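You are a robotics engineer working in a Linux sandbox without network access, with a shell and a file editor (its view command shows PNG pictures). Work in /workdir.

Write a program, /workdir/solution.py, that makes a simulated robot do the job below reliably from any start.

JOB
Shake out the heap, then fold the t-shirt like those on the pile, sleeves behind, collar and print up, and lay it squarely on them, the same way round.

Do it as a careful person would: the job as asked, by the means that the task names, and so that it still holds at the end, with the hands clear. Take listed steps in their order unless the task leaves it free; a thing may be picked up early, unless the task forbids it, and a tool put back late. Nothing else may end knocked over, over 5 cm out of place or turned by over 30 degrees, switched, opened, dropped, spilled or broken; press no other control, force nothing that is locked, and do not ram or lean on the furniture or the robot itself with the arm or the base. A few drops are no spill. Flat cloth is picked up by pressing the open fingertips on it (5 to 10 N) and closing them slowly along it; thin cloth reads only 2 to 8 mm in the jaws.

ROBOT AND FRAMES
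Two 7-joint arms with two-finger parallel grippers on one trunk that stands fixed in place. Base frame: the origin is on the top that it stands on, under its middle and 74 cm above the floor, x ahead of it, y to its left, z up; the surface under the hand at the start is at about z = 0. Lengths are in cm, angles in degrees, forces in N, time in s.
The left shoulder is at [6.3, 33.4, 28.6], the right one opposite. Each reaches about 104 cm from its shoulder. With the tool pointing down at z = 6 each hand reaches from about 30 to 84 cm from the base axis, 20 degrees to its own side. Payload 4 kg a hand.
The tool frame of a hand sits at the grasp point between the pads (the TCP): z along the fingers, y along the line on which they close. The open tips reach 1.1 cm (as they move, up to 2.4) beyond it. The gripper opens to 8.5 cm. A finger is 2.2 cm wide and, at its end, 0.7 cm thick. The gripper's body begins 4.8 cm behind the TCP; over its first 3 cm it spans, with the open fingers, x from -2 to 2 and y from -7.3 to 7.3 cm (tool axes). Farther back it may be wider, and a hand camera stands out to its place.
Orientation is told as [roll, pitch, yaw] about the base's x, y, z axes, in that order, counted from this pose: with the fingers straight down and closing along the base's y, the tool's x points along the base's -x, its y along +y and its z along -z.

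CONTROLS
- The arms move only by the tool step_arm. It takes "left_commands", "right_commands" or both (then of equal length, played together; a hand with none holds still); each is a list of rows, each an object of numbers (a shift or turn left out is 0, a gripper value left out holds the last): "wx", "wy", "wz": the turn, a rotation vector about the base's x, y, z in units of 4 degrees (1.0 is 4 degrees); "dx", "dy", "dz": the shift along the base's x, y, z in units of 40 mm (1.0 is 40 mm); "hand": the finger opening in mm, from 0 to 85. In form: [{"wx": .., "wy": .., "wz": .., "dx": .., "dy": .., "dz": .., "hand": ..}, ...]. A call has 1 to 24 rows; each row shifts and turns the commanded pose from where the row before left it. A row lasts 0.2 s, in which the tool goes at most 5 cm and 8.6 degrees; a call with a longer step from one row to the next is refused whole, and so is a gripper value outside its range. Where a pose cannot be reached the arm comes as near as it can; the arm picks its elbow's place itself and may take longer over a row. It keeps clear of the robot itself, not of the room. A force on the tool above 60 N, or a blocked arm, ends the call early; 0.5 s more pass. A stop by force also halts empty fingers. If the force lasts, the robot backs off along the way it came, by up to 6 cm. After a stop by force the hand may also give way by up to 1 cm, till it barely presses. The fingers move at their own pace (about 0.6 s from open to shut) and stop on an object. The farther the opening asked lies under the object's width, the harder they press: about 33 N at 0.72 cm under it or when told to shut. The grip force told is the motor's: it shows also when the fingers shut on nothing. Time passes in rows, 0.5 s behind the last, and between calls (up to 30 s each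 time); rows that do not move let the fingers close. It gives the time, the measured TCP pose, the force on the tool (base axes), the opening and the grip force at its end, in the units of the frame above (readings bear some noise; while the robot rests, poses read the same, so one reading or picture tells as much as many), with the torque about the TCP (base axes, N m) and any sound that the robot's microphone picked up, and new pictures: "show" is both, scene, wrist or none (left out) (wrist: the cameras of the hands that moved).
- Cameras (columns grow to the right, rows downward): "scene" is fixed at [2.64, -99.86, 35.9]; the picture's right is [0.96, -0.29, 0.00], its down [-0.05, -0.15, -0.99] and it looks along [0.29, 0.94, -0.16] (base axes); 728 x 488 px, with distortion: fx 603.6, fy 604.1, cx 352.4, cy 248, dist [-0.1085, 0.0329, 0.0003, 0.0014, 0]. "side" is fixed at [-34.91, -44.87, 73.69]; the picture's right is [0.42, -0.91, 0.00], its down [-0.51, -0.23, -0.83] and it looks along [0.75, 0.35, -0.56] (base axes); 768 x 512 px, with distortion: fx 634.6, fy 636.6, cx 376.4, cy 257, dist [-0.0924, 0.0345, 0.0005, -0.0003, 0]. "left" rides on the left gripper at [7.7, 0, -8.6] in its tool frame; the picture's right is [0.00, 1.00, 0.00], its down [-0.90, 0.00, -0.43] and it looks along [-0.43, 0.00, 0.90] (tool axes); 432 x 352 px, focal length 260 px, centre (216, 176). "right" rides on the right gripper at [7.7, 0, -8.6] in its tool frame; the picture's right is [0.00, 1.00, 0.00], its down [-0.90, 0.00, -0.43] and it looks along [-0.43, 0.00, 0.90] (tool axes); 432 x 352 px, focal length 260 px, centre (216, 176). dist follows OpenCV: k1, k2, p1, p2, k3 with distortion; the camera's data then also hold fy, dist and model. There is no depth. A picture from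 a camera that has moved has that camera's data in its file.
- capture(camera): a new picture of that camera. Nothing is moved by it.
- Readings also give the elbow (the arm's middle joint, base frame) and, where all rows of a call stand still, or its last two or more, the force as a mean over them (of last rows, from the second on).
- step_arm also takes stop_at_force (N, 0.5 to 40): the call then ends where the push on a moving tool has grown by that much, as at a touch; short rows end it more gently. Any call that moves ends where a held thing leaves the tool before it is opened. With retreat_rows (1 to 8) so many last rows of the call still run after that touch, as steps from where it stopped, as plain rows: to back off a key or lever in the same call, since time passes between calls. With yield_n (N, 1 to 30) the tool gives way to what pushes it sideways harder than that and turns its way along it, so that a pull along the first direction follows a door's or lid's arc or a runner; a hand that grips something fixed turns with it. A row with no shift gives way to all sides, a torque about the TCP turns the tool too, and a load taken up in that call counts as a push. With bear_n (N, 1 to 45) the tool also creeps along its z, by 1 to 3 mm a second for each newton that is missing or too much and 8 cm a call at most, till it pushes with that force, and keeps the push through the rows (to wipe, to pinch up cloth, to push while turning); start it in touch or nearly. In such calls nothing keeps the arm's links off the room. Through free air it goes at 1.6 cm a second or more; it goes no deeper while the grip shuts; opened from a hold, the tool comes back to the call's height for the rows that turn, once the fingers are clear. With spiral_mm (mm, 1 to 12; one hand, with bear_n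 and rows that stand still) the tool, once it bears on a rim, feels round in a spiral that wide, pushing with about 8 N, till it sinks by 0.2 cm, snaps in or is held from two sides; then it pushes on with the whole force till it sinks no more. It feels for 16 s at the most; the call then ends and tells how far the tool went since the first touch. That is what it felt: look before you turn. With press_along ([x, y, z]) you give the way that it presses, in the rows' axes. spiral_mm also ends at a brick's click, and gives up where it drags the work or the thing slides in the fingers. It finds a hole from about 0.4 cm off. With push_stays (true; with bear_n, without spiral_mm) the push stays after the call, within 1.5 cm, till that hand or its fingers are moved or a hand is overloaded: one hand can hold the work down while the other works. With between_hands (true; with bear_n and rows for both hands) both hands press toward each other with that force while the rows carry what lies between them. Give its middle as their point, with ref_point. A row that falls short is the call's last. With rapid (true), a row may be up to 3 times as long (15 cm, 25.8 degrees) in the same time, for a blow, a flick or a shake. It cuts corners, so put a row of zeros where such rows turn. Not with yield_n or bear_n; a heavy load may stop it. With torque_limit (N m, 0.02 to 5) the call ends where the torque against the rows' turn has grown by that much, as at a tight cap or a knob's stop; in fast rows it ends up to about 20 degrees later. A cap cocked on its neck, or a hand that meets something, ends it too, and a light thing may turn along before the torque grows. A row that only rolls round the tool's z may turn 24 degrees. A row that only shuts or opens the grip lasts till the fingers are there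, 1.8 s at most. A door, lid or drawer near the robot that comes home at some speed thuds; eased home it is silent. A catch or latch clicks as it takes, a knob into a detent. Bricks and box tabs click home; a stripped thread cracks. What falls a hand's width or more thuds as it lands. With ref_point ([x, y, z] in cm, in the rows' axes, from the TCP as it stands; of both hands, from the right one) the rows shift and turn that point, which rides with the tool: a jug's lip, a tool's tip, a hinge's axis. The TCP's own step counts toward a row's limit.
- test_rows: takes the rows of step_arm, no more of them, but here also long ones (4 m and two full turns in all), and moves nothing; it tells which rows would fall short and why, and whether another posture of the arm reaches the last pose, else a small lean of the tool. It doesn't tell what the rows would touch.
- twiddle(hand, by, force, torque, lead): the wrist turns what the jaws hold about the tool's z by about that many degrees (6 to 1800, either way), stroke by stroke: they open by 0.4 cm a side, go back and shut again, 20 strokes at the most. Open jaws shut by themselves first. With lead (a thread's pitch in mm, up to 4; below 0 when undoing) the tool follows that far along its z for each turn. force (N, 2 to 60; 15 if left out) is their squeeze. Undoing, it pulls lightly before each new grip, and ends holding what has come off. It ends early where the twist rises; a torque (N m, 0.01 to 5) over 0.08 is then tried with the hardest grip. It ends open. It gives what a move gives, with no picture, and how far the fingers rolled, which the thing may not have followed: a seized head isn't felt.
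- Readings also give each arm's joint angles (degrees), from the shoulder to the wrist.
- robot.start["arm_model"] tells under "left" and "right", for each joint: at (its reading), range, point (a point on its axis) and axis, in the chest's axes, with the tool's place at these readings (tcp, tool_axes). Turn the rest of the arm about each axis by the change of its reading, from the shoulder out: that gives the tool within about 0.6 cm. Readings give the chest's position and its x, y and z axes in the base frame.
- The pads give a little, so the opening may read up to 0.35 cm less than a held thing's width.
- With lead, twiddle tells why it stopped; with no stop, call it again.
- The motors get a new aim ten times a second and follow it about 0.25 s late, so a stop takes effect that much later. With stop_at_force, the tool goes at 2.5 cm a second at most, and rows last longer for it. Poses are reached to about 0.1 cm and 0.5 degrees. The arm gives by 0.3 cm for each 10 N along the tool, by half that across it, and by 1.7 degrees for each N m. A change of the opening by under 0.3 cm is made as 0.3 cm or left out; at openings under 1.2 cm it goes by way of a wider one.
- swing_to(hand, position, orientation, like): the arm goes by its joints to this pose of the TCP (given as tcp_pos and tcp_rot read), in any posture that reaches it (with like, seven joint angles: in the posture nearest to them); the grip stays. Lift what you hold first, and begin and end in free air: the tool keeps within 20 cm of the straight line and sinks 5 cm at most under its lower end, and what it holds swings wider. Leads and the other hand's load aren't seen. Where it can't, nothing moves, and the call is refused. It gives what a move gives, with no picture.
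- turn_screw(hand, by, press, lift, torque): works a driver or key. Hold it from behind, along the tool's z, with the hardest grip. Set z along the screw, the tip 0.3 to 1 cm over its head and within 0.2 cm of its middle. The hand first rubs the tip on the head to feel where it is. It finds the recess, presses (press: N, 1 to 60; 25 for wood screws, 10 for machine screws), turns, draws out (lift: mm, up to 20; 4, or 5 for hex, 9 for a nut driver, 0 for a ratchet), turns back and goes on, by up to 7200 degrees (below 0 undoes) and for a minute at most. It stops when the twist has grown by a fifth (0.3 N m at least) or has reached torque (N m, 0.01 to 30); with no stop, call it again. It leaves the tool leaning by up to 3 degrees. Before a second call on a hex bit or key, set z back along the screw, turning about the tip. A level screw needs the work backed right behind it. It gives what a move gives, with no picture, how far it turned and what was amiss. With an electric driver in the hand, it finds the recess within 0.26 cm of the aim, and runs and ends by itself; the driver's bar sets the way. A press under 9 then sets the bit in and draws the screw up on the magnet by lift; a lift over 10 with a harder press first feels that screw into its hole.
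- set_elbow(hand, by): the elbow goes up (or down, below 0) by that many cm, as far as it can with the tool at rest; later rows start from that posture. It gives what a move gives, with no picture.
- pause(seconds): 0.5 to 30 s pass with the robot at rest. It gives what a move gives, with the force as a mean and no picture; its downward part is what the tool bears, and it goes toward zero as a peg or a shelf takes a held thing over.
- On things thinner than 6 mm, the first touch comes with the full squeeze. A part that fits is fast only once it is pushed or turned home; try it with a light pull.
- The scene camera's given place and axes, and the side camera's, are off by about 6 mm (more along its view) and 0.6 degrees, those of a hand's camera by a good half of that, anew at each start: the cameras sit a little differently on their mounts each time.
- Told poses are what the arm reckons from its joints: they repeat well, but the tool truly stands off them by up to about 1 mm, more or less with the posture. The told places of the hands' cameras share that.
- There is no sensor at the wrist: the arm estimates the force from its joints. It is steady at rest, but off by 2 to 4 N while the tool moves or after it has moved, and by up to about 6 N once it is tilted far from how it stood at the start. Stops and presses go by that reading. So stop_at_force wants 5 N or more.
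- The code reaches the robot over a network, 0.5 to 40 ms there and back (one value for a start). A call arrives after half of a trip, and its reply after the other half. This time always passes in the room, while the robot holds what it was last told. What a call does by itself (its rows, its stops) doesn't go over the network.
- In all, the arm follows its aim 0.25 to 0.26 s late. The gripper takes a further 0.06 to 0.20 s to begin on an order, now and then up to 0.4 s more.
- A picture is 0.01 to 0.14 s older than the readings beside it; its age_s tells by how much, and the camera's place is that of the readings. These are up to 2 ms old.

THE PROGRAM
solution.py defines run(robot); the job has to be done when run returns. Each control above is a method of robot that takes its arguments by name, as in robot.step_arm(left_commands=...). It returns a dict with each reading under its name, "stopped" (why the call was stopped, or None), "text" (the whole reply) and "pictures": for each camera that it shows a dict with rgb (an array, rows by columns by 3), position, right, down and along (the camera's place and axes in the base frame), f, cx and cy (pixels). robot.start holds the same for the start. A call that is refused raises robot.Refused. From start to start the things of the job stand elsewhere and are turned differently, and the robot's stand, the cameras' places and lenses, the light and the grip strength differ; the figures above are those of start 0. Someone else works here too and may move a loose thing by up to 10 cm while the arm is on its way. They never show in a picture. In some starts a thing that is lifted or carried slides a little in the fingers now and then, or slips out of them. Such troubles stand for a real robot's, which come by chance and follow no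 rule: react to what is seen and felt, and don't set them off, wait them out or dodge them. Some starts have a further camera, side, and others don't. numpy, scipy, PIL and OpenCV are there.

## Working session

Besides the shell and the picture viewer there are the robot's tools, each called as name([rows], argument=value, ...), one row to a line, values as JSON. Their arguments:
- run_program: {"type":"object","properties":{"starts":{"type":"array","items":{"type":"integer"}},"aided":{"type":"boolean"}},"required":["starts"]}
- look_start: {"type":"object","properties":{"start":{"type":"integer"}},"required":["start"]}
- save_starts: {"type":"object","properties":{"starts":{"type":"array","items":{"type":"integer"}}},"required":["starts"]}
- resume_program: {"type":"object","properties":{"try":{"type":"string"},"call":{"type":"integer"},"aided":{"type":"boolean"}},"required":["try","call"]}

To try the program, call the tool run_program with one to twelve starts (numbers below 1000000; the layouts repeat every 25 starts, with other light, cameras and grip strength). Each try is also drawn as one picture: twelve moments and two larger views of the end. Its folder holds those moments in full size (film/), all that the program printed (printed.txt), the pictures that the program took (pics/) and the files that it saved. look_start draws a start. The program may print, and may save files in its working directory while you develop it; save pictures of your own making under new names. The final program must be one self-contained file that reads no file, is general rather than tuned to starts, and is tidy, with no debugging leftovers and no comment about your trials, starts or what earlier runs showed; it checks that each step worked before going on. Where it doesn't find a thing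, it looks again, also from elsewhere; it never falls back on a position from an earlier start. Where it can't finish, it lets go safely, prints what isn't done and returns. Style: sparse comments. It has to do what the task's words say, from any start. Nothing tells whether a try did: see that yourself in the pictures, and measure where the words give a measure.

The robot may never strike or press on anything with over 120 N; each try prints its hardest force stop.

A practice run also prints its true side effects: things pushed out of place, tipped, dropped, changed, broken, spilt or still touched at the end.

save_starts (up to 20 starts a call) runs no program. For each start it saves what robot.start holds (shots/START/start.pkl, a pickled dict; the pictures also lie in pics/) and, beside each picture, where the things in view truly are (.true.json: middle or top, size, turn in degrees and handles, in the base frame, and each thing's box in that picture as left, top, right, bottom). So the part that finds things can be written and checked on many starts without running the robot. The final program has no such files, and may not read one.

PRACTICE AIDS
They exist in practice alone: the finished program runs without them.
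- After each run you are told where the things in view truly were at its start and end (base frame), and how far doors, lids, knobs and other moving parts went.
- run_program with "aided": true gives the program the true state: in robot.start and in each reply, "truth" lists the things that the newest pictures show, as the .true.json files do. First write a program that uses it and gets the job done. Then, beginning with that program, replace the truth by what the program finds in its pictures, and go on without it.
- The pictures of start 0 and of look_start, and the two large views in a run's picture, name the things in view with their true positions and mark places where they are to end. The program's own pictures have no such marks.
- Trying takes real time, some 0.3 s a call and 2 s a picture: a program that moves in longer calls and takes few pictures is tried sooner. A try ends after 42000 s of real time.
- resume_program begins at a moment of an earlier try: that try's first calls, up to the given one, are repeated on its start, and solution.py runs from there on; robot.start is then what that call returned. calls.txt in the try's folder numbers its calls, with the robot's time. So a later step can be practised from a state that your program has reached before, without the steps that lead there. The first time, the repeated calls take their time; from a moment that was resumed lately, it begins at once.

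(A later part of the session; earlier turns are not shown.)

```bash
cd /workdir && cat src/c_vision.py src/d_shape.py
```

```text
# ---------------------------------------------------------------- pictures

def rays(pic, points):
    d = np.asarray(points, float) - pic["position"]
    depth = d @ pic["along"]
    near = np.maximum(depth, 1e-3)
    return d @ pic["right"] / near, d @ pic["down"] / near, depth


def project(pic, points):
    x, y, depth = rays(pic, points)
    r2 = x * x + y * y
    hidden = (depth < 1) | (r2 > 1.5)
    if "dist" in pic:
        k1, k2, p1, p2, k3 = pic["dist"]
        gain = 1 + k1 * r2 + k2 * r2 ** 2 + k3 * r2 ** 3
        x, y = (x * gain + 2 * p1 * x * y + p2 * (r2 + 2 * x * x),
                y * gain + p1 * (r2 + 2 * y * y) + 2 * p2 * x * y)
    u, v = pic["cx"] + pic["f"] * x, pic["cy"] + pic.get("fy", pic["f"]) * y
    return np.where(hidden, -9, u).astype("f4"), np.where(hidden, -9, v).astype("f4")


def sample(pic, image, points):
    """The image's values at a grid of points; NaN where they are out of view."""
    u, v = project(pic, points)
    return cv2.remap(image, u, v, cv2.INTER_LINEAR, borderMode=cv2.BORDER_CONSTANT, borderValue=[np.nan] * 4)


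def logs(rgb, blur=0.7):
    return np.log(cv2.GaussianBlur(rgb.astype("f4"), (0, 0), blur) + 6)


def tealness(lg):
    return np.minimum(lg[..., 1], lg[..., 2] + 0.12) - lg[..., 0] - 1.5 * np.maximum(lg[..., 2] - lg[..., 1] - 0.15, 0)


def yellowness(lg):
    return (lg[..., 0] + lg[..., 1]) / 2 - lg[..., 2]


def behind_fingers(x, y):
    return ((y > 0.1 + np.clip(np.abs(x) - 0.5, 0, 0.2)) & (np.abs(x) > 0.29)) | (y > 0.52)


def blocked(pic, room, poses, own=None):
    """Where the robot itself is in the picture."""
    height, width = pic["rgb"].shape[:2]
    mask = np.zeros((height, width), "u1")
    rods = Room.FIXED + list(room.bases.values())
    balls = [(c, r) for a, b, r in rods for c in np.linspace(a, b, int(np.linalg.norm(np.subtract(a, b)) / r) + 2)]
    for hand, p in poses.items():
        body = list(zip(room.arms[hand].body(p)[0][0], Arm.RADII + 1.0))
        balls += body[:3] if hand == own else body
    for centre, radius in balls:
        depth = rays(pic, centre)[2]
        u, v = project(pic, centre)
        if depth > radius and u != -9:
            reach = np.linalg.norm(centre - pic["position"])
            cv2.circle(mask, (int(u), int(v)), int(pic["f"] * radius * reach / depth ** 2), 1, -1)
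    if own:
        y, x = (np.mgrid[:height, :width] - np.array([pic["cy"], pic["cx"]])[:, None, None]) / pic["f"]
        bright = pic["rgb"].max(-1)
        dark = ndimage.binary_opening(bright < 0.62 * np.median(bright), iterations=2, border_value=1)
        mask |= ndimage.binary_dilation(dark & behind_fingers(x * 1.1, y + 0.06), iterations=7)
    return mask > 0


def find_table(pics):
    """Fits the table's outline: it is grey, and the wall and the floor around it are warmer in colour."""
    images = []
    for pic in pics:
        lg = logs(pic["rgb"], 0.9)
        lg[(tealness(lg) > 0.15) | (lg.max(-1) < np.log(40))] = np.nan
        images.append(lg[..., 0] - lg[..., 2] + 0.25 * lg[..., 1])
        images.append(lg[..., 0] - lg[..., 2])

    def steps(angle, wall, side, lengthwise, far):
        frame = Frame((0, 0), angle)
        grid = np.stack(np.meshgrid(wall, side, indexing="ij"), -1)
        points = np.dstack([frame.world(grid), np.zeros(grid.shape[:2])])
        total = 0
        for pic, image in zip(pics, images[(0 if far else 1)::2]):
            seen = sample(pic, image, points)
            seen = seen if lengthwise else seen.T
            total = total + np.nan_to_num(np.clip(seen[2:] - seen[:-2], -0.15, 0.15))
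        return np.pad(total, ((1, 1), (0, 0)))

    grid = np.arange(-130.0, 130.5)
    depth, length = (int(s) for s in TABLE_SIZE)
    best = (-np.inf,)
    for angle in np.arange(-75, 76, 1.5):
        ends = np.cumsum(ndimage.maximum_filter1d(steps(angle, grid, grid, True, False), 1, 0), 1)
        sides = np.cumsum(steps(angle, grid, grid, False, False), 1)
        u, v = np.meshgrid(np.arange(150, 130 + depth), np.arange(135, 125 + length), indexing="ij")
        edges = [ends[u, v] - ends[u, v - length], ends[u - depth, v - length] - ends[u - depth, v],
                 sides[v, u] - sides[v, u - depth], sides[v - length, u - depth] - sides[v - length, u]]
        score = sum(ndimage.uniform_filter(np.sign(e) * np.abs(e) ** 0.8, 3) for e in edges)
        i = np.unravel_index(score.argmax(), score.shape)
        best = max(best, (score[i], angle, grid[u[i]], grid[v[i]]))
    _, rough, wall, side = best
    offsets = wall + np.arange(-6, 6, 0.4)
    fits = []
    for angle in rough + np.arange(-2.5, 2.6, 0.5):
        score = steps(angle, offsets, side - np.arange(2, length - 2), True, True).sum(1)
        fits.append((score.max(), angle, offsets[score.argmax()]))
    _, angle, wall = max(fits)
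    return Table(Frame((0, 0), angle).world([wall, side]), angle)


class View:
    """A picture with its colours set against the table's grey: where cloth is, and where the print."""

    def __init__(self, pic, room, poses, own=None):
        self.pic = pic
        hidden = blocked(pic, room, poses, own)
        lg = logs(pic["rgb"], 0.5)
        grid = np.stack(np.meshgrid(*(-np.arange(3, s - 2, 1.5) for s in TABLE_SIZE)), -1)
        grey = sample(pic, np.where((hidden | (tealness(lg) > 0.15))[..., None], np.nan, lg),
                      np.dstack([room.table.world(grid), np.zeros(grid.shape[:2])])).reshape(-1, 3)
        grey = grey[np.isfinite(grey[:, 0])]
        if len(grey) > 40:
            lg = lg - np.median(grey - grey.mean(1, keepdims=True), axis=0).astype("f4")
        teal = tealness(lg)
        level = np.median(teal[teal > 0.3]) if (teal > 0.3).sum() > 50 else 0.6
        teal = np.clip(teal / np.clip(0.75 * level, 0.35, 0.6), 0, 1)
        lit = lg.max(-1) > np.log(26)
        sun = self.print_in(lg, teal > 0.5)
        whole = ndimage.binary_closing((teal > 0.5) | sun, iterations=4)
        holes = ndimage.binary_fill_holes(whole) & ~whole & ndimage.binary_dilation(sun, iterations=25)
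        rim = (whole | holes) & ndimage.binary_dilation(sun | holes, iterations=7)
        self.layers = np.dstack([np.maximum(teal * lit, rim), sun, lg[..., 1]]).astype("f4")
        self.layers[hidden & (self.layers[..., 0] < 0.7)] = np.nan

    @staticmethod
    def print_in(lg, teal):
        """The warm patches that lie in teal; strong yellow may also lie at its edge."""
        labels, count = ndimage.label((lg[..., 0] - lg[..., 2] > 0.35) & (lg[..., 0] > np.log(45)))
        index = np.arange(count + 1)
        ring = np.where(ndimage.maximum_filter(labels, 7) > 0, 0, ndimage.maximum_filter(labels, 11))
        share = np.bincount(ring.ravel(), teal.ravel(), count + 1) / (np.bincount(ring.ravel(), None, count + 1) + 1)
        yellow = ndimage.mean((yellowness(lg) > 0.9) & (lg[..., 0] - lg[..., 1] < 0.35), labels, index)
        within = (index > 0) & (share > 0.62)
        beside = np.isin(index, labels[ndimage.binary_dilation(within[labels], iterations=6)])
        return (within | ((index > 0) & (yellow > 0.25) & (beside | (share > 0.2))))[labels]


class Chart:
    """What the views agree on, seen from above at the height z."""

    CELL = 0.25

    def __init__(self, views, table, z=0.4):
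        self.table, self.views, self.z = table, views, z
        grid = np.stack(np.meshgrid(*(-np.arange(-4, s + 4, self.CELL) for s in TABLE_SIZE), indexing="ij"), -1)
        self.xy = table.world(grid)
        points = np.dstack([self.xy, np.full(grid.shape[:2], z)])
        self.layers = np.array([sample(v.pic, v.layers, points) for v in views])
        known = np.isfinite(self.layers[..., 0])
        self.count = known.sum(0)
        self.on_table = table.inside(self.xy) > 0
        cloth = np.where(known, self.layers[..., 0], 1).min(0) > 0.5
        self.cloth = ndimage.binary_opening(cloth & (self.count > 0), iterations=1)
        self.sun = np.nan_to_num(self.layers[..., 1]).max(0) > 0.5

    def cells(self, xy):
        return (4 - self.table.local(xy)) / self.CELL

    def place(self, cells):
        return self.table.world(4 - np.asarray(cells, float) * self.CELL)

    def read(self, image, xy):
        cells = self.cells(xy)
        return ndimage.map_coordinates(image.astype("f4"), np.moveaxis(cells, -1, 0), order=1, mode="nearest")

    def blobs(self, mask, least):
        """The connected parts of at least so many square cm, largest first."""
        labels, count = ndimage.label(mask)
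        areas = np.bincount(labels.ravel())[1:] * self.CELL ** 2
        return [labels == i + 1 for i in np.argsort(-areas) if areas[i] >= least]

    def behind(self, pile):
        """Where the pile stands, or hides the table from one of the views."""
        eyes = [np.array(view.pic["position"]) for view in self.views]
        places = [self.xy] + [self.xy + (e[:2] - self.xy) * (pile.top - self.z) / (e[2] - self.z) for e in eyes]
        return np.min([pile.distance(xy) for xy in places], 0) < -1.5

    def middle(self, mask):
        return self.xy[mask].mean(0)

    def area(self, mask):
        return mask.sum() * self.CELL ** 2


class Pile(Frame):
    """The top shirt of the pile; u points at its collar."""

    def __init__(self, centre, angle, length, width, top):
        super().__init__(centre, angle)
        self.length, self.width, self.top = length, width, top

    def distance(self, xy):
        """How far points are outside the pile and its board."""
        out = np.abs(self.local(xy)) - [self.length / 2 + 3, self.width / 2 + 3]
        return np.linalg.norm(np.maximum(out, 0), axis=-1) + np.minimum(out.max(-1), 0)


def box_of(points, rough):
    """The rectangle that fits the points, with its u within 30 degrees of the rough bearing."""
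    fits = []
    for angle in rough + np.arange(-30, 30, 0.5):
        uv = Frame((0, 0), angle).local(points)
        low, high = np.percentile(uv, [1.5, 98.5], axis=0)
        fits.append((np.prod(high - low), angle))
    frame = Frame((0, 0), min(fits)[1])
    low, high = np.percentile(frame.local(points), [0.3, 99.7], axis=0)
    return Frame(frame.world((low + high) / 2), frame.angle), high - low


def read_pile(views, table, near):
    """Measures a folded shirt with its print up from two or more views, or gives None."""
    lines = []
    for view in views:
        chart = Chart([view], table, 4.0)
        suns = chart.blobs(ndimage.binary_opening(chart.sun & chart.cloth, iterations=5), 8)
        suns = [m for m in map(chart.middle, suns) if np.linalg.norm(m - near) < 16]
        if suns:
            lines.append((np.array(view.pic["position"]), unit(at(suns[0], 4.0) - view.pic["position"])))
    if len(lines) < 2:
        return None
    flat = [np.eye(3) - np.outer(d, d) for _, d in lines]
    sun = np.linalg.lstsq(sum(flat), sum(f @ p for f, (p, _) in zip(flat, lines)), rcond=None)[0]
    chart = Chart(views, table, sun[2] - 0.4)
    tops = [b for b in chart.blobs(ndimage.binary_fill_holes(chart.cloth), 200) if chart.read(b, sun[None])[0] > 0.5]
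    if not tops:
        return None
    top = ndimage.binary_opening(tops[0], iterations=4)
    box, (length, width) = box_of(chart.xy[top], bearing(chart.middle(top) - sun[:2]))
    if not (15 < width < 26 and 18 < length < 30 and chart.area(top) > 0.8 * length * width):
        return None
    # The box misses the rounded sides and the points of the collar.
    return Pile(box.world([0.45, 0]), box.angle, length + 1.1, width + 0.8, sun[2] + 0.5)


# ---------------------------------------------------------------- the shirt's outline

HALF_LENGTH, HALF_WIDTH = 21.7, 16.0
ARMPIT, SHOULDER, NECK = (4.1, 16.0), (18.1, 13.5), (21.7, 5.2)
PATTERN = [(-HALF_LENGTH, HALF_WIDTH), ARMPIT, (4.1, 21.0), (10.5, 24.5), SHOULDER, NECK, (19.8, 0.0)]


def mirrored(points):
    points = np.array(points, float)
    return np.vstack([points, points[::-1] * [1, -1]])


def along(points, step=1.0):
    points = np.array(points, float)
    knots = np.r_[0, np.cumsum(np.linalg.norm(np.diff(points, axis=0), axis=1))]
    t = np.linspace(0, knots[-1], int(knots[-1] / step) + 2)
    return np.stack([np.interp(t, knots, c) for c in points.T], 1)


class Shape:
    """A patch of cloth on a chart. Its outline runs counter-clockwise in steps of half a cm."""

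    def __init__(self, chart, mask):
        self.chart, self.mask = chart, ndimage.binary_fill_holes(mask)
        self.centre, self.area = chart.middle(self.mask), chart.area(self.mask)
        self.sun = chart.sun & self.mask
        depth = ndimage.distance_transform_edt(self.mask) - ndimage.distance_transform_edt(~self.mask)
        self.depth = ndimage.gaussian_filter((depth - 0.5 * np.sign(depth)) * chart.CELL, 1.0).astype("f4")
        rim = max(cv2.findContours(self.mask.astype("u1"), cv2.RETR_EXTERNAL, cv2.CHAIN_APPROX_NONE)[0], key=len)
        rim = ndimage.gaussian_filter1d(chart.place(rim[:, 0, ::-1]), 1.5, axis=0, mode="wrap")
        rim = rim if cv2.contourArea(rim.astype("f4"), True) > 0 else rim[::-1]
        self.outline = along(np.vstack([rim, rim[0]]), 0.5)[:-1]

    def inside(self, xy):
        """How far points lie inside the outline."""
        return self.chart.read(self.depth, np.atleast_2d(xy))

    def inset(self, point, direction, depth):
        """The place that lies so deep inside the edge which is met on going from the point in that direction."""
        line = point + np.arange(-5, 8, 0.1)[:, None] * direction
        within = self.inside(line) > 0
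        edges = np.flatnonzero(within[:-1] & ~within[1:])
        if not len(edges):
            raise Trouble("the cloth has no edge where one is expected")
        return line[edges[np.abs(edges - 50).argmin()]] + (0.05 - depth) * direction

    def has_moved(self, view, pile):
        """Whether a close view shows table where cloth was, or cloth where none was."""
        chart, eye = Chart([view], self.chart.table, self.chart.z), view.pic["position"]
        near = (np.linalg.norm(chart.xy - eye[:2], axis=-1) < 17) & (chart.count > 0) & ~chart.behind(pile)
        near &= rays(view.pic, np.dstack([chart.xy, np.zeros(near.shape)]))[1] < 0.06  # above the fingers
        xy = chart.xy[near & chart.cloth]
        deepest = np.max([self.inside(xy + (eye[:2] - xy) * z / eye[2]) for z in (0, 2, 4, 6, 9)], 0)
        return chart.area(near & ~chart.cloth & (self.depth > 2.2)) > 8 or chart.area(deepest < -2.2) > 15

    def corners(self, least=40):
        """The places along the outline where it turns outward, and by how much."""
        z = self.outline @ [1, 1j]
        turn = np.degrees(np.angle((np.roll(z, -7) - z) / (z - np.roll(z, 7))))
        peaks = np.flatnonzero((turn >= ndimage.maximum_filter1d(turn, 9, mode="wrap")) & (turn > least))
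        return peaks, turn

    def stitching(self, edge):
        """How plainly a dark seam runs inside a stretch of the outline."""
        inward = across(unit(edge[-1] - edge[0]))
        points = edge[:, None] + np.arange(0.25, 3.5, 0.125)[:, None] * inward
        best = 0.0
        for layer in self.chart.layers:
            shade = self.chart.read(layer[..., 2], points)
            dips = np.minimum(shade[:, :-10], shade[:, 10:]) - shade[:, 5:-5]
            dips = dips[np.isfinite(dips).all(1)]
            if len(dips) > len(edge) / 3:
                dips = ndimage.maximum_filter1d(ndimage.uniform_filter1d(dips, 7, axis=0), 3, axis=1)
                best = max(best, np.percentile(dips, 30, axis=0).max())
        return best

    def hems(self):
        """Edges that may be the hem, the likeliest first: a cost, a frame whose u points inward, the width."""
        peaks, turn = self.corners()
        found = []
        for i, j in itertools.permutations(peaks, 2):
            edge = np.roll(self.outline, -i, axis=0)[:(j - i) % len(self.outline) + 1]
            width = np.linalg.norm(edge[-1] - edge[0])
            if not (25 < width < 35 and len(edge) < 2.5 * width):
                continue
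            frame = Frame((edge[0] + edge[-1]) / 2, bearing(edge[-1] - edge[0]) + 90)
            bow = np.abs(frame.local(edge)[:, 0]).max()
            cost = (abs(width - 31) / 2 + bow / 2 + (abs(turn[i] - 75) + abs(turn[j] - 75)) / 60
                    + 2.5 * max(0, 1 - self.stitching(edge[4:-4]) / 0.04))
            found.append((cost, frame, width))
        return sorted(found, key=lambda f: f[0])

    def tip(self, index, depth=2.3):
        """A place to pinch just inside a corner."""
        corner = self.outline[index]
        near = self.chart.xy[self.mask]
        return corner + depth * unit(near[np.linalg.norm(near - corner, axis=1) < 4].mean(0) - corner)

    def fit(self, frame, points):
        """Moves the frame till the points (u, v) lie on the outline."""
        def placed(x):
            return Frame(frame.world(x[:2]), frame.angle + 3 * x[2])

        def off(x):
            return self.inside(placed(x).world(points)).astype(float)

        def slopes(x):
            return np.stack([(off(x + d) - off(x - d)) / 0.2 for d in 0.1 * np.eye(3)], 1)

        x = np.zeros(3)
        for scale in (2.0, 0.4):
            x = optimize.least_squares(off, x, slopes, loss="cauchy", f_scale=scale, max_nfev=25).x
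        return placed(x)

    def beyond(self, frame, polygon):
        """How far the cloth sticks out of a polygon (u, v)."""
        polygon = np.array(polygon, "f4")
        return max(-cv2.pointPolygonTest(polygon, (float(u), float(v)), True) for u, v in frame.local(self.outline))


class Spread:
    """How well an outline agrees with a flat shirt that has the given sides (1, -1) folded in to half a width."""

    def __init__(self, shape, guess, folded, half):
        edges, tops, limits, self.folded = [], [], [], folded
        for side in (1, -1):
            if side in folded:
                edge, top = [(-18, half), (17, half)], [(20.3, half - 1)]
                limit = [(-HALF_LENGTH, half), (0, half), (7, half + 6), (14, half + 6), (20, half)]
            else:
                edge, top, limit = [(-18, HALF_WIDTH), (1, HALF_WIDTH)], [SHOULDER], PATTERN[:-2]
            edges.append(along(edge) * [1, side])
            tops.append(along(top + PATTERN[-2:], 0.5) * [1, side])
            limits.append((np.array(limit + PATTERN[-2:]) * [1, side])[::side])
        self.frame = shape.fit(guess, np.vstack(edges + tops))
        self.sides = {s: shape.inside(self.frame.world(e)) for s, e in zip((1, -1), edges)}
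        top = shape.inside(self.frame.world(np.vstack(tops)))
        self.hem = shape.inside(self.frame.world(along([(-HALF_LENGTH, 2 - half), (-HALF_LENGTH, half - 2)])))
        self.beyond = shape.beyond(self.frame, np.vstack(limits))
        off = np.concatenate([*self.sides.values(), top])
        self.misfit, self.missing = np.minimum(np.abs(off), 2.5).mean(), -off.min()
        self.good = (self.misfit < 0.65 + 0.15 * len(folded) and self.missing < 2.0 + 0.6 * len(folded)
                     and self.beyond < 2.5 and self.hem.min() > -3.5)
```

```bash
cd /workdir && cat src/e_look.py src/g_hands.py src/z_dev.py; cat dev/fake.py dev/fakeall.sh dev/r0.py dev/v1.py
```

```text
class Eyes:
    """Takes the hand cameras to where they see something."""

    def __init__(self, rig):
        self.rig, self.room = rig, rig.room

    def view(self, camera):
        poses = {h: self.rig.now(h) for h in HANDS}
        return View(self.rig.picture(camera), self.room, poses, camera if camera in HANDS else None)

    def stations(self, hand, points, height, slant):
        """Poses that see the points, those first whose line of sight has the slant asked for."""
        leans = range(-36, 37, 6)
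        options = np.array(list(itertools.product(range(0, 360, 15), leans, leans, (0, 6, 12), (-0.33, -0.22, -0.1))))
        poses = np.c_[np.zeros((len(options), 3)), options[:, :3]]
        axes, target = tool_axes(poses), (points.min(0) + points.max(0)) / 2
        sight = np.einsum("nij,nj->ni", axes, CAMERA_AXES[2] + options[:, 4:] * CAMERA_AXES[1])
        sight /= np.linalg.norm(sight, axis=1)[:, None]
        eye = target + sight * ((height - options[:, 3] - target[2]) / np.minimum(sight[:, 2], -0.1))[:, None]
        poses[:, :3] = eye - axes @ CAMERA_AT
        x, y, z = np.einsum("kj,nij,npi->knp", CAMERA_AXES, axes, points - eye[:, None], optimize=True)
        x, y = x / z, y / z
        missed = (np.abs(x) > 0.8) | (y < -0.65) | behind_fingers(x, y)
        cost = 40 * np.linalg.norm(sight[:, :2] - slant, axis=1) + 0.3 * options[:, 3] + 45 * missed.mean(1)
        near = np.argsort(cost)[:4000]
        poses, cost = poses[near], cost[near]
        room, _, q = self.room.alone(hand, poses)
        present = self.room.arms[hand].joints(self.rig.now(hand))[0]
        cost += 0.02 * np.abs(q - present).max(1) + 0.08 * np.abs(q[:, 3]) + 2 * np.maximum(3 - room, 0)
        order = [i for i in np.argsort(cost) if room[i] > 0.5 and abs(q[i, 3]) < 60]
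        return [(cost[i], hand, poses[i]) for i in order[:40:8]]

    def look_at(self, points, height=57.0, slant=(0.0, 0.0), hands=HANDS):
        options = [s for h in hands for s in self.stations(h, np.atleast_2d(points), height, slant)]
        for _, hand, station in sorted(options, key=lambda s: s[0]):
            try:
                self.rig.bring({hand: station}, 85)
            except Trouble:
                continue
            self.rig.settle()
            return self.view(hand)
        raise Trouble("no place to look from")

    def pile_at(self, near):
        """Looks at a place from three sides and measures the pile, if it is there."""
        hand = min(HANDS, key=lambda h: np.linalg.norm(near - self.room.arms[h].shoulder[:2]))
        views = [self.look_at(at(near, 4), 48, hands=[hand])]
        chart = Chart(views, self.room.table, 4.0)
        parts = [b for b in chart.blobs(chart.cloth, 60) if np.linalg.norm(chart.middle(b) - near) < 20]
        if not parts or chart.area(parts[0] & chart.sun) < 15:
            return None
        near = chart.middle(parts[0])
        if np.linalg.norm(views[0].pic["position"][:2] - near) > 7:
            views = [self.look_at(at(near, 4), 48, hands=[hand])]
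        return read_pile(views + self.beside(hand, near), self.room.table, near)

    def beside(self, hand, near):
        """Two more views from either side. The hand only shifts, so that errors in the camera's aim cancel out."""
        rig, here = self.rig, self.rig.now(hand)
        pairs = [here + np.outer((1, -1), np.r_[far * heading(here[3] + 90 + turn), 0, 0, 0, 0]) + [0, 0, rise, 0, 0, 0]
                 for far in (11, 7, 4) for turn in (0, 25, -25, 50, -50) for rise in (0, -6, 5)]
        for pair in pairs:
            if self.room.spare({**in_rows({hand: [here, *pair]}), OTHER[hand]: rig.now(OTHER[hand])}) > -0.5:
                views = []
                for station in pair:
                    rig.follow({hand: station})
                    rig.settle()
                    views.append(self.view(hand))
                return views
        return [self.look_at(at(near, 4), 42, s * heading(here[3] + 90), [hand]) for s in (-0.3, 0.3)]

    def search(self, inspect, ignore=None):
        """Inspects the teal things in sight, then the parts of the table that aren't, till something is found."""
        table, tried = self.room.table, []
        views = [self.view(camera) for camera in self.rig.robot.start["pictures"]]
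        for _ in range(10):
            chart = Chart(views, table, 3.0)
            wanted = chart.on_table & (ignore.distance(chart.xy) > 0 if ignore else True)
            parts = sorted(chart.blobs(chart.cloth & wanted, 30), key=lambda b: 0 if ignore else -(b & chart.sun).sum())
            places = [chart.middle(b) for b in parts]
            unseen = ndimage.distance_transform_edt((chart.count == 0) & wanted) * chart.CELL
            if unseen.max() > 4:
                places.append(chart.place(np.unravel_index(unseen.argmax(), unseen.shape)))
            places += [table.world([-u, -v]) for v in (60, 100, 20) for u in (60, 25)]
            near = next((p for p in places if all(np.linalg.norm(p - t) > 10 for t in tried)), None)
            if near is None:
                break
            tried.append(near)
            try:
                found = inspect(near)
            except Trouble:
                continue
            if found:
                return found
            views += [self.view(h) for h in HANDS]
        return None

    def shirt_at(self, places, z=0.4):
        """The outline of the loose shirt at about these places, from as many views as it takes to see all round it."""
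        places, pile = np.atleast_2d(places), self.room.pile
        near, views = places.mean(0), []
        height = np.clip(28 + 1.2 * np.linalg.norm(places - near, axis=1).max(), 46, 57)
        for slant in ((0, 0), (0, 0), (0, 0.25), (0, -0.25), (0.25, 0)):
            views.append(self.look_at(np.c_[places, np.zeros(len(places))], height, slant))
            chart = Chart(views, self.room.table, z)
            parts = chart.blobs(chart.cloth & ~chart.behind(pile), 40)
            parts = [b for b in parts if pile.distance(chart.middle(b)) > 3 or np.linalg.norm(chart.middle(b) - near) < 10]
            if not parts:
                return None
            unseen = ndimage.binary_dilation(parts[0], iterations=2) & (chart.count == 0) & chart.on_table
            if unseen.sum() < 25:
                break
            places = chart.xy[ndimage.binary_dilation(unseen, iterations=12)]
            places = places[::len(places) // 20]
        return Shape(chart, parts[0])

    def confirm(self, shape, hands):
        """Checks from close by that the cloth still lies as it did."""
        if any(shape.has_moved(self.view(hand), self.room.pile) for hand in hands):
            raise Trouble("the shirt has been moved")


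# ---------------------------------------------------------------- handling cloth

class Hands:
    """Pinches, carries and lets go."""

    def __init__(self, rig, eyes):
        self.rig, self.eyes = rig, eyes

    def approach(self, ways, shape, opening=35):
        self.rig.bring({h: np.vstack([lifted(w[0], HOVER), w]) for h, w in in_rows(ways).items()}, opening)
        self.eyes.confirm(shape, ways)

    def pinch(self, ways, force=7):
        self.rig.follow({h: w[0] for h, w in ways.items()}, step=4)
        press = dict(bear_n=force, press_along=[0, 0, -1]) if force else {}
        self.rig.play({h: [{}, {}, {"hand": 0}] for h in ways}, **press)
        self.check(ways)

    def check(self, hands):
        for hand in hands:
            if self.rig.width(hand) < 0.06:
                raise Trouble(f"the {hand} hand holds nothing")

    def carry(self, ways, part=slice(1, None), step=4.8):
        self.rig.follow({h: w[part] for h, w in ways.items()}, step)

    def stretch(self, most):
        """Draws the hands apart till the cloth is taut, and eases it again."""
        left, right = (self.rig.now(h)[:2] for h in HANDS)
        gain = (most - np.linalg.norm(left - right)) / 2
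        out = {h: s * np.r_[unit(left - right), 0, 0, 0, 0] for h, s in zip(HANDS, (1, -1))}
        if gain > 0.5:
            ways = in_rows({h: [self.rig.now(h), self.rig.now(h) + gain * d] for h, d in out.items()}, 1.0)
            if self.rig.play({h: self.rig.rows(w) for h, w in ways.items()}, stop_at_force=7):
                self.rig.follow({h: self.rig.now(h) - EASE * d for h, d in out.items()})

    def shake(self):
        rows = [{"dz": z} for z in (-1.8, 0, 1.8, 0)] * 2
        self.rig.play({h: rows for h in HANDS}, rapid=True)

    def release(self, hands, opening=30, away=(0.0, 0.0)):
        self.rig.play({h: [{"hand": opening}] for h in hands})
        self.rig.follow({h: [lifted(self.rig.now(h), z) + np.r_[away, 0, 0, 0, 0] for z in (3, HOVER)] for h in hands})

    def let_go(self):
        """Sets down whatever the hands hold, opens them and lifts them clear."""
        rig = self.rig
        rig.settle()
        holding = [h for h in HANDS if rig.holds(h)]
        drop = min([rig.now(h)[2] - 6 for h in holding], default=0)
        for drop in np.arange(drop, 2, -4):
            ways = in_rows({h: [rig.now(h), lifted(rig.now(h), -drop * (h in holding))] for h in HANDS}, 2.0)
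            if rig.room.spare(ways) > -1.5:
                rig.play({h: rig.rows(ways[h]) for h in holding}, stop_at_force=10)
                break
        shut = [h for h in HANDS if rig.width(h) < 2.5 or h in holding]
        if shut:
            rig.play({h: [{"hand": max(35, 10 * rig.width(h) + 20)}] for h in shut})
        low = [h for h in HANDS if rig.now(h)[2] < 12]
        if low:
            rig.follow({h: lifted(rig.now(h), 14 - rig.now(h)[2]) for h in low})


# ---- development only
import os, sys, time, pickle, traceback
INRUN = 'runs' in os.getcwd()
LOG = open('log.txt', 'w', buffering=1) if INRUN else sys.stdout
START = int(os.getcwd().split('start')[-1].split('_')[0]) if INRUN and 'start' in os.getcwd() else 0
T0 = time.time()
np.set_printoptions(precision=1, suppress=True, linewidth=200)
def log(*a): LOG.write(' '.join(map(str, a)) + '\n')
class Spy:
    def __init__(s, robot): s.r = robot; s.start = robot.start; s.Refused = robot.Refused; s.n = 0; s.truth = {}; s.note(robot.start)
    def note(s, r):
        for t in r.get('truth') or []:
            if 'own_corners' in t: s.truth = t
    def __getattr__(s, name):
        def call(**kw):
            r = getattr(s.r, name)(**kw); s.n += 1; s.note(r)
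            who = [f.name for f in traceback.extract_stack()[:-1] if f.name not in ('play', 'follow', 'call', '<module>')][-3:]
            if 'left_tcp_pos' in r and name != 'capture':
                n = max([len(v) for v in kw.values() if isinstance(v, list)] + [0])
                hs = [h for h in HANDS if h + '_commands' in kw or kw.get('hand') == h]
                log(f"#{s.n} [{time.time()-T0:.0f}s t={r['t']:.1f}] {name}/{n} {'>'.join(who)} {r['stopped'] or ''} " + ' | '.join(
                    f"{h[0]} {np.round(r[h+'_tcp_pos'],1).tolist()} F{r[h+'_force']} w{r[h+'_width']}/{r[h+'_finger_force']} q{np.round(r[h+'_joint angles']).astype(int).tolist()}" for h in hs))
            else: log(f"#{s.n} {name} {kw.get('camera','')} {'>'.join(who)}")
            return r
        return call
def dump(name, obj): pickle.dump(obj, open(name + '.pkl', 'wb'))
_View_init = View.__init__
VIEWS = []
def _view_init(self, pic, room, poses, own=None):
    _View_init(self, pic, room, poses, own)
    self.id = len(VIEWS); VIEWS.append(1)
    if INRUN:
        q = {k: v for k, v in pic.items() if k != 'rgb'}
        dump(f'v{self.id:03d}', (q, cv2.imencode('.png', pic['rgb'])[1], poses, own, (room.table.centre, room.table.angle)))
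View.__init__ = _view_init
def _wrap(cls, name, after):
    f = getattr(cls, name)
    def g(self, *a, **k):
        r = f(self, *a, **k); after(self, r, *a); return r
    g.__name__ = name; setattr(cls, name, g)
LOOKS = []
def _looked(job, s):
    t = job.rig.robot.truth; n = len(LOOKS); LOOKS.append(1)
    log('LOOK', n, f'area {s.area:.0f} sun {s.chart.area(s.sun):.0f} at', s.centre, 'views', len(s.chart.views), 'hems', [round(float(h[0]), 1) for h in s.hems()[:2]], 'open', t.get('lies_open'), 'top', t.get('top_z'))
    if INRUN: dump(f'look_{n}', (s.chart.views[0].id, t, s.centre)); dump(f'shape_{n}', (s.outline, [v.id for v in s.chart.views], len(job.history)))
def _sp(job, s, *a):
    if s: log('SPREAD', sorted(s.folded), s.frame.centre, round(s.frame.angle), f'misfit {s.misfit:.2f} missing {s.missing:.1f} beyond {s.beyond:.1f} hem {s.hem.min():.1f}..{s.hem.max():.1f} sides', [np.percentile(v, [0, 50, 100]).round(1).tolist() for v in s.sides.values()])
def _ap(hands, r, ways, *a):
    log('MOVE', JOB[0].history[-1], {h[0]: (w[0, :4].round(1).tolist(), w[-1, :3].round(1).tolist()) for h, w in ways.items()})
    if INRUN: dump(f'move_{len(LOOKS)-1}', (JOB[0].history[-1], ways))
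JOB = []
_wrap(Job, 'find_shirt', _looked); _wrap(Job, 'spread', _sp); _wrap(Hands, 'approach', _ap)
_wrap(Job, '__init__', lambda j, r, *a: (JOB.append(j), log('TABLE', j.room.table.centre, j.room.table.angle)))
_wrap(Job, 'find_pile', lambda j, r: (log('PILE', j.room.pile.centre, np.array([j.room.pile.angle, j.room.pile.length, j.room.pile.width, j.room.pile.top])), INRUN and dump('pile', vars(j.room.pile))))
_wrap(Places, 'best', lambda p, r, *a: log('FRAME', r and (r[0].centre, r[0].angle, round(p.cost(r[0])))))
_wrap(Job, 'halved_box', lambda j, r, *a: hasattr(j, 'measured') and log('HALVED', bool(r), r and (r.centre, round(r.angle)), np.array(j.__dict__.get('measured')[:3]) * [1, 1, 100], j.__dict__.pop('measured')[3]))
_step = Job.step
def _logged_step(job):
    try: return _step(job)
    except (Trouble, job.rig.robot.Refused) as e:
        log('TROUBLE', e, '<', '<'.join(f.name for f in traceback.extract_tb(e.__traceback__)[:1:-1] if f.name != 'g')); raise
Job.step = _logged_step
_run = run
def run(robot):
    robot = Spy(robot)
    try: _run(robot)
    except Exception: log('CRASH', traceback.format_exc()); raise
    log('HISTORY', JOB[0].history)
    after(JOB[0])
def after(job):
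    pile = job.room.pile
    for k, sl in enumerate([(0, 0), .55 * pile.v, .55 * pile.u]):
        try: v = job.eyes.look_at(at(pile.centre, 5), 45 - 5 * (k > 0), sl)
        except Trouble: continue
        log('END', v.id, job.rig.robot.truth)
        if INRUN: dump(f'look_e{k}', (v.id, job.rig.robot.truth, pile.centre))
# dry run without the simulator: python3 dev/fake.py START [v]
import sys,pickle,json,glob,numpy as np
N=int(sys.argv[1]);src=open('/workdir/solution.py').read().replace("if INRUN and 'start' in os.getcwd() else 0",f"if 0 else {N}").replace("def dump(name, obj): pickle","def dump(name, obj): return\ndef dump2(name, obj): pickle")
exec(compile(src,'solution.py','exec'))
if len(sys.argv)<3:
    _log=log
    def log(*a):
        if not str(a[0]).startswith('#'): _log(*a)
def disc(c,r): return np.array(c)+r*heading(np.arange(0,360,15)).T
class Fake:
    class Refused(Exception): pass
    def __init__(s):
        s.start=pickle.load(open(f'/workdir/shots/{N%25}/start.pkl','rb'));s.s=dict(s.start);s.s['stopped']=None;s.n=0
        T=[t for f in glob.glob(f'/workdir/shots/{N%25}/pics/*.true.json') for t in json.load(open(f))['things'] if 'own_corners' in t][0]
        c=np.array(T['own_corners'])[2:,:2];s.F=Frame(c.mean(0),bearing(c[0]-c[1])+90);s.poly=[(0,12.3),(6,7),(9.5,0),(8,-9),(0,-12.3),(-6,-6),(-8,2),(-5,9)]
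        f=f'/workdir/runs/010_start{N%25}/layout.pkl';s.pile=Pile(*pickle.load(open(f,'rb'))[2]) if os.path.exists(f) else Pile((-20,-15),-45,21,18,4);s.folded=set();s.seam=False;s.stacked=False
    def step_arm(s,**kw):
        for h in HANDS:
            rows=kw.get(h+'_commands',[]);assert len(rows)<=24
            for r in rows:
                d=np.array([r.get(k,0) for k in('dx','dy','dz')])*4;w=np.array([r.get(k,0) for k in('wx','wy','wz')])*4
                assert kw.get('rapid') or (np.linalg.norm(d)<=5 and np.linalg.norm(w)<=8.6),(d,w)
                s.s[h+'_tcp_pos']=list(s.s[h+'_tcp_pos']+d);s.s[h+'_tcp_rot']=list((Rotation.from_rotvec(w,degrees=True)*Rotation.from_euler('xyz',s.s[h+'_tcp_rot'],degrees=True)).as_euler('xyz',degrees=True))
                if 'hand' in r: s.s[h+'_width']=max(r['hand']/10,.3);s.s[h+'_finger_force']=30*(r['hand']==0)
        return dict(s.s)
    def pause(s,**k): return dict(s.s)
    set_elbow=swing_to=pause
    def capture(s,camera):
        if camera not in HANDS: return {'pictures':s.start['pictures']}
        R=Rotation.from_euler('xyz',s.s[camera+'_tcp_rot'],degrees=True).as_matrix()@DOWN_POSE
        p=dict(position=s.s[camera+'_tcp_pos']+R@CAMERA_AT,right=R@CAMERA_AXES[0],down=R@CAMERA_AXES[1],along=R@CAMERA_AXES[2],f=260,cx=216,cy=176)
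        im=np.full((352,432,3),140,'u1');y,x=np.mgrid[:352,:432];d=((x-216)/260)[...,None]*p['right']+((y-176)/260)[...,None]*p['down']+p['along']
        def fill(F,o,z,col):
            uv=F.local(p['position']+d*((z-p['position'][2])/np.minimum(d[...,2:],-1e-3)));m=np.zeros((800,800),'u1');cv2.fillPoly(m,[(np.array(o)*10+400).astype('i4')],1)
            im[cv2.remap(m,(uv[...,0]*10+400).astype('f4'),(uv[...,1]*10+400).astype('f4'),0)>0]=col
        if not s.stacked: fill(s.F,s.poly,.4,(60,140,140))
        if getattr(s,'sun',0) and not s.stacked: fill(s.F,disc((7,0),3.5),.4,(230,190,50))
        if s.seam: fill(s.F,mirrored([(-11.2,15.5),(-10.9,15.5)]),.4,(40,100,100))
        z=7 if s.stacked else 4;fill(s.pile,mirrored([(-10.5,8.8),(10.5,8.8)]),z,(60,140,140));fill(s.pile,disc((-4,0),3),z,(230,190,50));p['rgb']=im
        return {'pictures':{camera:p}}
FK=Fake();LAST=[0]
_wrap(Job,'expect',lambda j,r,f,*a:LAST.__setitem__(0,f))
def _rel(hands,r,ways,*a):
    j=JOB[0];m=j.history[-1];s=FK;s.seam=False
    if m=='draw': s.F=Frame(j.rig.now(list(ways)[0])[:2],s.F.angle)
    if m=='tips': s.F=LAST[0];s.poly=mirrored([(-13,16),(11,16),(17,23.5)]);s.seam=True
    if m=='hem': s.F=LAST[0];s.folded=set()
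    if m.startswith('side'): s.folded.add(int(m[5:]))
    if m=='hem' or m.startswith('side'): s.poly=np.vstack([(np.array([(-21.7,9.2),(20,9.2),NECK,(19.8,0)] if k in s.folded else PATTERN[:3]+[(10,20),(14.5,18)]+PATTERN[4:])*[1,k])[::k] for k in(1,-1)])
    if m=='half': s.F=Frame(s.F.world((-1,0)),s.F.angle+180);s.poly=mirrored([(-.5,9.2),(20,9.2),NECK,(19.8,0)]);s.sun=True
    if m=='stack':
        e=j.rig.now(list(ways)[0]);s.stacked=s.pile.distance(e[:2])<0
        if not s.stacked: s.F=Frame(e,min([e[3]+90,e[3]-90],key=lambda a:-heading(a)@(list(ways.values())[0][-3,:2]-e[:2])))
_wrap(Hands,'release',_rel);MOST_MOVES=12;after=lambda j:0
run(FK);print(N,f'{time.time()-T0:.0f}s')
cd /workdir; mkdir -p dev/fk; (seq ${1:-0} ${2:-24}) | OPENBLAS_NUM_THREADS=1 xargs -P2 -I{} sh -c 'python3 dev/fake.py {} > dev/fk/{}.txt 2>&1'
for i in $(seq ${1:-0} ${2:-24}); do echo "$i $(grep FRAME dev/fk/$i.txt | tail -1 | sed 's/FRAME (array//') $(grep HISTORY dev/fk/$i.txt | tr -d "',[]" | sed 's/HISTORY//;s/side /s/g') $(grep TROUBLE dev/fk/$i.txt | sort | uniq -c | cut -c6-90 | tr '\n' ' ') $(tail -1 dev/fk/$i.txt | cut -c1-80)"; done
# resumed-run harness
RUNNO = int(os.path.basename(os.getcwd())[:3]) if INRUN else 0
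def resumed(robot, src):
    robot = Spy(robot); d = f'/workdir/runs/{src}'
    job = Job.__new__(Job)
    st = pickle.load(open(f'/workdir/shots/{START%25}/start.pkl', 'rb'))
    if 'arm_model' in robot.start: st = robot.start
    job.room = Room(st, Table(*pickle.load(open(d + '/v000.pkl', 'rb'))[4]))
    p = pickle.load(open(d + '/pile.pkl', 'rb')); dump('pile', p)
    job.room.pile = Pile(p['centre'], p['angle'], p['length'], p['width'], p['top'])
    job.rig = Rig(robot, job.room); job.eyes, job.planner = Eyes(job.rig), Planner(job.room); job.hands = Hands(job.rig, job.eyes)
    job.places = job.expected = job.frame = None; job.folded, job.halved = frozenset(), False; job.history = []
    JOB.append(job); job.rig.settle(); job.eyes.confirm = lambda *a: None
    return job
SN = []
def snap(job, hand, tag, cams=('scene', 'side'), r=24):
    p = job.rig.now(hand)[:3] * [1, 1, .55]; ims = []
    for cam in cams:
        try: pic = job.rig.picture(cam)
        except Exception: continue
        u, v = project(pic, p); k = pic['f'] * r / rays(pic, p)[2]
        M = np.array([[k / 140, 0, u - k], [0, k / 140, v - k]], 'f4')
        im = cv2.warpAffine(pic['rgb'][..., ::-1], M, (280, 280), flags=cv2.WARP_INVERSE_MAP | cv2.INTER_CUBIC)
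        cv2.putText(im, f'{RUNNO} {tag}', (2, 13), 0, .45, (0, 0, 255), 1); cv2.imwrite(f'snap_{len(SN):02d}.png', im); SN.append(1)
MOST_MOVES=10
_carry = Hands.carry
def _carry2(self, ways, part=slice(1, None), step=4.8):
    if JOB[0].history[-1] != 'stack' or not INRUN: return _carry(self, ways, part, step)
    (h, w), = ways.items(); n = len(w); cuts = sorted({1, n} | {max(1, n - k) for k in (12, 8, 4)})
    for i, j in zip(cuts, cuts[1:]):
        _carry(self, ways, slice(i, j), step)
        if j < n: snap(JOB[0], h, f'{START} {j-n}', ('side',) if 'side' in self.rig.robot.start['pictures'] and w[-1, 0] < 0 else ('scene',), 22)
Hands.carry = _carry2
```

```bash
cd /workdir && cat dev/load.py dev/ed.py dev/story.py dev/tile.py dev/snaps.py dev/views.py; for i in $(seq 0 24); do echo "$i $(grep FRAME dev/fk/$i.txt | tail -1 | sed 's/FRAME (array//') $(grep HISTORY dev/fk/$i.txt | tr -d "',[]" | sed 's/HISTORY//;s/side /s/g') $(grep TROUBLE dev/fk/$i.txt | sort | uniq -c | cut -c6-90 | tr '\n' ' ') $(tail -1 dev/fk/$i.txt | cut -c1-80)"; done
```

```text
import pickle,time,sys,json,glob,os
for f in sorted(glob.glob('/workdir/src/[a-y]_*.py')): exec(compile(open(f).read(),f,'exec'))
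sys.path.insert(0,'/workdir/dev');from mont import mont
np.set_printoptions(precision=1, suppress=True, linewidth=200)
TB=pickle.load(open('/workdir/dev/tables.pkl','rb'))
def layout(i):
    s=pickle.load(open(f'/workdir/shots/{i}/start.pkl','rb'));T=Table(*TB[i]);room=Room(s,T)
    pile=Pile((-22,-14),-45,21,17.6,4.);heap=None
    f=f'/workdir/runs/010_start{i}/layout.pkl'
    if os.path.exists(f): pile=Pile(*pickle.load(open(f,'rb'))[2])
    for f in glob.glob(f'/workdir/shots/{i}/pics/*.true.json'):
        for t in json.load(open(f))['things']:
            if 'folded' in t['name'] and t['centre'][2]>3: pile=Pile(t['centre'],t['yaw']+90,21,17.6,4.)
            if 'own_corners' in t: heap=t
    room.pile=pile
    return s,room,heap
def sub(f,a,b):
    f='/workdir/src/'+f if '/' not in f else f
    s=open(f).read();assert s.count(a)==1,(f,a,s.count(a));open(f,'w').write(s.replace(a,b,1))
def cut(f,a,b,new):
    f='/workdir/src/'+f if '/' not in f else f
    s=open(f).read();i=s.index(a);j=s.index(b,i) if b else len(s);open(f,'w').write(s[:i]+new+s[j:])
# story.py RUN [starts]: one line per look
import sys,glob,re
for d in sorted(glob.glob(f'/workdir/runs/{int(sys.argv[1]):03d}_start*'),key=lambda d:int(d.split('start')[-1].split('_')[0])):
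    n=d.split('start')[-1]
    if len(sys.argv)>2 and n not in sys.argv[2].split(','): continue
    o=[]
    for l in open(d+'/log.txt'):
        if l.startswith('LOOK'): m=re.match(r'LOOK (\d+) area (\d+) sun (\d+)',l);o.append(f' |{m[1]}:A{m[2]}'+(f'/s{m[3]}' if int(m[3])>3 else ''))
        elif l.startswith('SPREAD'): o.append(' S'+re.match(r'SPREAD (\[[^]]*\])',l)[1].replace(' ',''))
        elif l.startswith('MOVE'): o.append(' '+l[5:l.index('{')].strip().replace(' ',''))
        elif l.startswith('FRAME'): m=re.findall(r'-?\d+',l.replace('.0','').replace('64',''));o.append(' F'+(','.join(m[:3]) if m else 'none'))
        elif l.startswith('TROUBLE'): o.append(' !'+l[8:].split('<')[0].strip().replace('the shirt has been ','').replace('the ','')[:60])
        elif l.startswith('CRASH'): o.append(' CRASH')
        elif l.startswith('#') and 'stopped' in l and 'stretch' not in l: o.append(' ['+l.split()[0]+' stop]')
    print(n+''.join(o))
# tile.py RUN half px cols start:tag,tag ... : top views with outline, planned pinches and truth
exec(open('/workdir/dev/sheet.py').read().split("if __name__")[0])
a=sys.argv;r=float(a[2]);s=float(a[3]);ims=[]
for item in a[5:]:
    n,tags=item.split(':');d=f'/workdir/runs/{int(a[1]):03d}_start{n}'
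    tags=[os.path.basename(f)[5:-4] for f in sorted(glob.glob(d+'/look_*.pkl'),key=os.path.getmtime)] if tags=='*' else tags.split(',')
    for tag in tags:
        if not os.path.exists(f'{d}/look_{tag}.pkl'): continue
        i,t,c=pickle.load(open(f'{d}/look_{tag}.pkl','rb'));ang=0;z=.4
        if tag[0]=='e': pl=pickle.load(open(d+'/pile.pkl','rb'));ang=pl['angle'];z=6.5
        pic=getview(d,i)[0];im=top(pic,c,r,s,z,ang);F=Frame(c,ang)
        im=np.clip(im*(205/max(np.percentile(im,97),1)),0,255).astype('u1')
        px=lambda P:((r-F.local(np.atleast_2d(P))[:,::-1])*s).astype('i4')
        if tag[0]=='e': cv2.polylines(im,[px(F.world(mirrored([(-11.45,9.45),(11.45,9.45)])))],True,(0,0,255),1)
        for k,p in enumerate(t.get('own_corners',[])+[t.get('neck',[0,0,0])]): cv2.circle(im,tuple(map(int,px(p[:2])[0])),2,[(0,0,255),(255,0,255),(0,255,255)][k//2],-1)
        name=''
        if os.path.exists(f'{d}/move_{tag}.pkl'):
            name,w=pickle.load(open(f'{d}/move_{tag}.pkl','rb'))
            for k in w.values(): e=heading(k[0,3]+90)*1.75;cv2.polylines(im,[px([k[0,:2]-e,k[0,:2]+e])],False,(255,255,255),2)
        cv2.putText(im,f'{n}:{tag} {name}',(2,13),0,.45,(0,0,255),1);ims.append(im)
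mont(ims,'/workdir/dev/a.png',int(a[4]),ims[0].shape[1])
# snaps.py cols RUN... : montage of the snapshots and the top views
import sys,glob,cv2,subprocess,numpy as np
sys.path.insert(0,'/workdir/dev');from mont import mont
exec(open('/workdir/dev/sheet.py').read().split("if __name__")[0])
ims=[]
for run in sys.argv[2:]:
    d=glob.glob(f'/workdir/runs/{int(run):03d}_start*')[0]
    for f in sorted(glob.glob(d+'/snap_*.png')+glob.glob(d+'/look_*.pkl'),key=os.path.getmtime):
        if f.endswith('png'): ims.append(cv2.imread(f));continue
        tag=os.path.basename(f)[5:-4];i,t,c=pickle.load(open(f,'rb'));ang=0;z=1.5;r=17.5;s=8
        if tag[0]=='e': pl=pickle.load(open(d+'/pile.pkl','rb'));ang=pl['angle'];z=6.2
        elif os.path.exists(f'{d}/shape_{tag}.pkl') and np.ptp(pickle.load(open(f'{d}/shape_{tag}.pkl','rb'))[0],axis=0).max()>35: r,s=28,5
        im=top(getview(d,i)[0],c,r,s,z,ang);F=Frame(c,ang);im=np.clip(im*(205/max(np.percentile(im,97),1)),0,255).astype('u1')
        px=lambda P:((r-F.local(np.atleast_2d(P))[:,::-1])*s).astype('i4')
        if tag[0]=='e': cv2.polylines(im,[px(F.world(mirrored([(-11.45,9.45),(11.45,9.45)])))],True,(0,0,255),1)
        for k,p in enumerate(t.get('own_corners',[])+[t.get('neck',[0,0,0])]): cv2.circle(im,tuple(map(int,px(p[:2])[0])),2,[(0,0,255),(255,0,255),(0,255,255)][k//2],-1)
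        if os.path.exists(f'{d}/move_{tag}.pkl'):
            for k in pickle.load(open(f'{d}/move_{tag}.pkl','rb'))[1].values(): e=heading(k[0,3]+90)*1.75;cv2.polylines(im,[px([k[0,:2]-e,k[0,:2]+e])],False,(255,255,255),2)
        cv2.putText(im,f"{run}:{tag} top {t.get('top_z')}",(2,13),0,.45,(0,0,255),1);ims.append(im)
mont(ims,'/workdir/dev/a.png',int(sys.argv[1]),int(os.environ.get('W',230)))
exec(open('/workdir/dev/sheet.py').read().split("if __name__")[0])
_ST={}
def view(d,i):
    q,poses,own,tb=getview(d,i);n=int(d.split('start')[-1].split('_')[0])%25
    if n not in _ST: _ST[n]=pickle.load(open(f'/workdir/shots/{n}/start.pkl','rb'))
    T=Table(*tb);return View(q,Room(_ST[n],T),poses,own),T
def shape_of(d,tag,z=0.4):
    i,t,c=pickle.load(open(f'{d}/look_{tag}.pkl','rb'));v,T=view(d,i);ch=Chart([v],T,z)
    b=min(ch.blobs(ch.cloth,100),key=lambda b:np.linalg.norm(ch.middle(b)-c));return Shape(ch,b),t,v
def shape_at(run,n,k,z=0.4):
    d=f'/workdir/runs/{run:03d}_start{n}';o,ids,_=pickle.load(open(f'{d}/shape_{k}.pkl','rb'));vs=[view(d,i) for i in ids]
    ch=Chart([v for v,_ in vs],vs[0][1],z);c=o.mean(0)
    return Shape(ch,min(ch.blobs(ch.cloth,100),key=lambda b:np.linalg.norm(ch.middle(b)-c)))
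0 ([43., -3.]), 255.0, 101)  tips hem s1 s-1 half stack  0 16s
1 ([25.,  0.]), 270.0, 313)  draw tips hem s1 s-1 half stack  1 25s
2 ([37., 15.]), 150.0, 166)  draw tips hem s1 s-1 half stack  2 18s
3 ([34.,  6.]), 195.0, 487)  draw tips hem hem hem hem hem hem hem hem hem hem  3 27s
4 ([31., -3.]), 285.0, 237)  tips hem s1 s-1 half stack  4 14s
5 ([43.,  0.]), 270.0, 103)  draw tips hem s1 s-1 half stack  5 18s
6 ([40., -3.]), 255.0, 126)  draw tips hem s1 s-1 half stack  6 16s
7 ([31.,  0.]), 285.0, 182)  tips hem s1 s-1 half stack  7 14s
8 ([37., 15.]), 150.0, 489)  draw tips hem s1 s-1 half stack  8 21s
9 ([37., 15.]), 135.0, 242)  draw tips hem s1 s-1 half stack  9 22s
10 ([37., -6.]), 330.0, 331)  draw tips hem s1 s-1 half stack  10 23s
11 ([40., -3.]), 255.0, 96)  tips hem s1 s-1 half stack  11 14s
12 ([31.,  3.]), 270.0, 474)  draw tips hem s1 s-1 half stack  12 23s
13 ([28.,  0.]), 270.0, 179)  tips hem s1 s-1 half stack  13 27s
14 ([40., -3.]), 255.0, 98)  tips hem s1 s-1 half stack  14 15s
15 ([31., -6.]), 270.0, 195)  tips hem s1 s-1 half stack  15 16s
16 ([34.,  0.]), 300.0, 231)  tips hem s1 s-1 half stack  16 15s
17 ([31., -6.]), 270.0, 198)  tips hem s1 s-1 half stack  17 15s
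18 ([37., -3.]), 225.0, 216)  tips hem s1 s-1 half stack  18 19s
19 ([34.,  9.]), 120.0, 402)  draw tips hem s1 s-1 half stack stack stack stack  2 TROUBLE no way to the pile < stack  19 27s
20 ([37., 12.]), 150.0, 521)  draw tips hem s1 s-1 half stack  20 33s
21 ([37., -3.]), 225.0, 224)  draw tips hem s1 s-1 half stack  21 19s
22 ([34.,  6.]), 195.0, 149)  draw tips hem hem hem hem hem hem hem hem hem hem  22 34s
23 ([43., -3.]), 255.0, 121)  tips hem s1 s-1 half stack  23 18s
24 ([37., -3.]), 225.0, 352)  draw tips hem s1 s-1 half stack  24 34s
```

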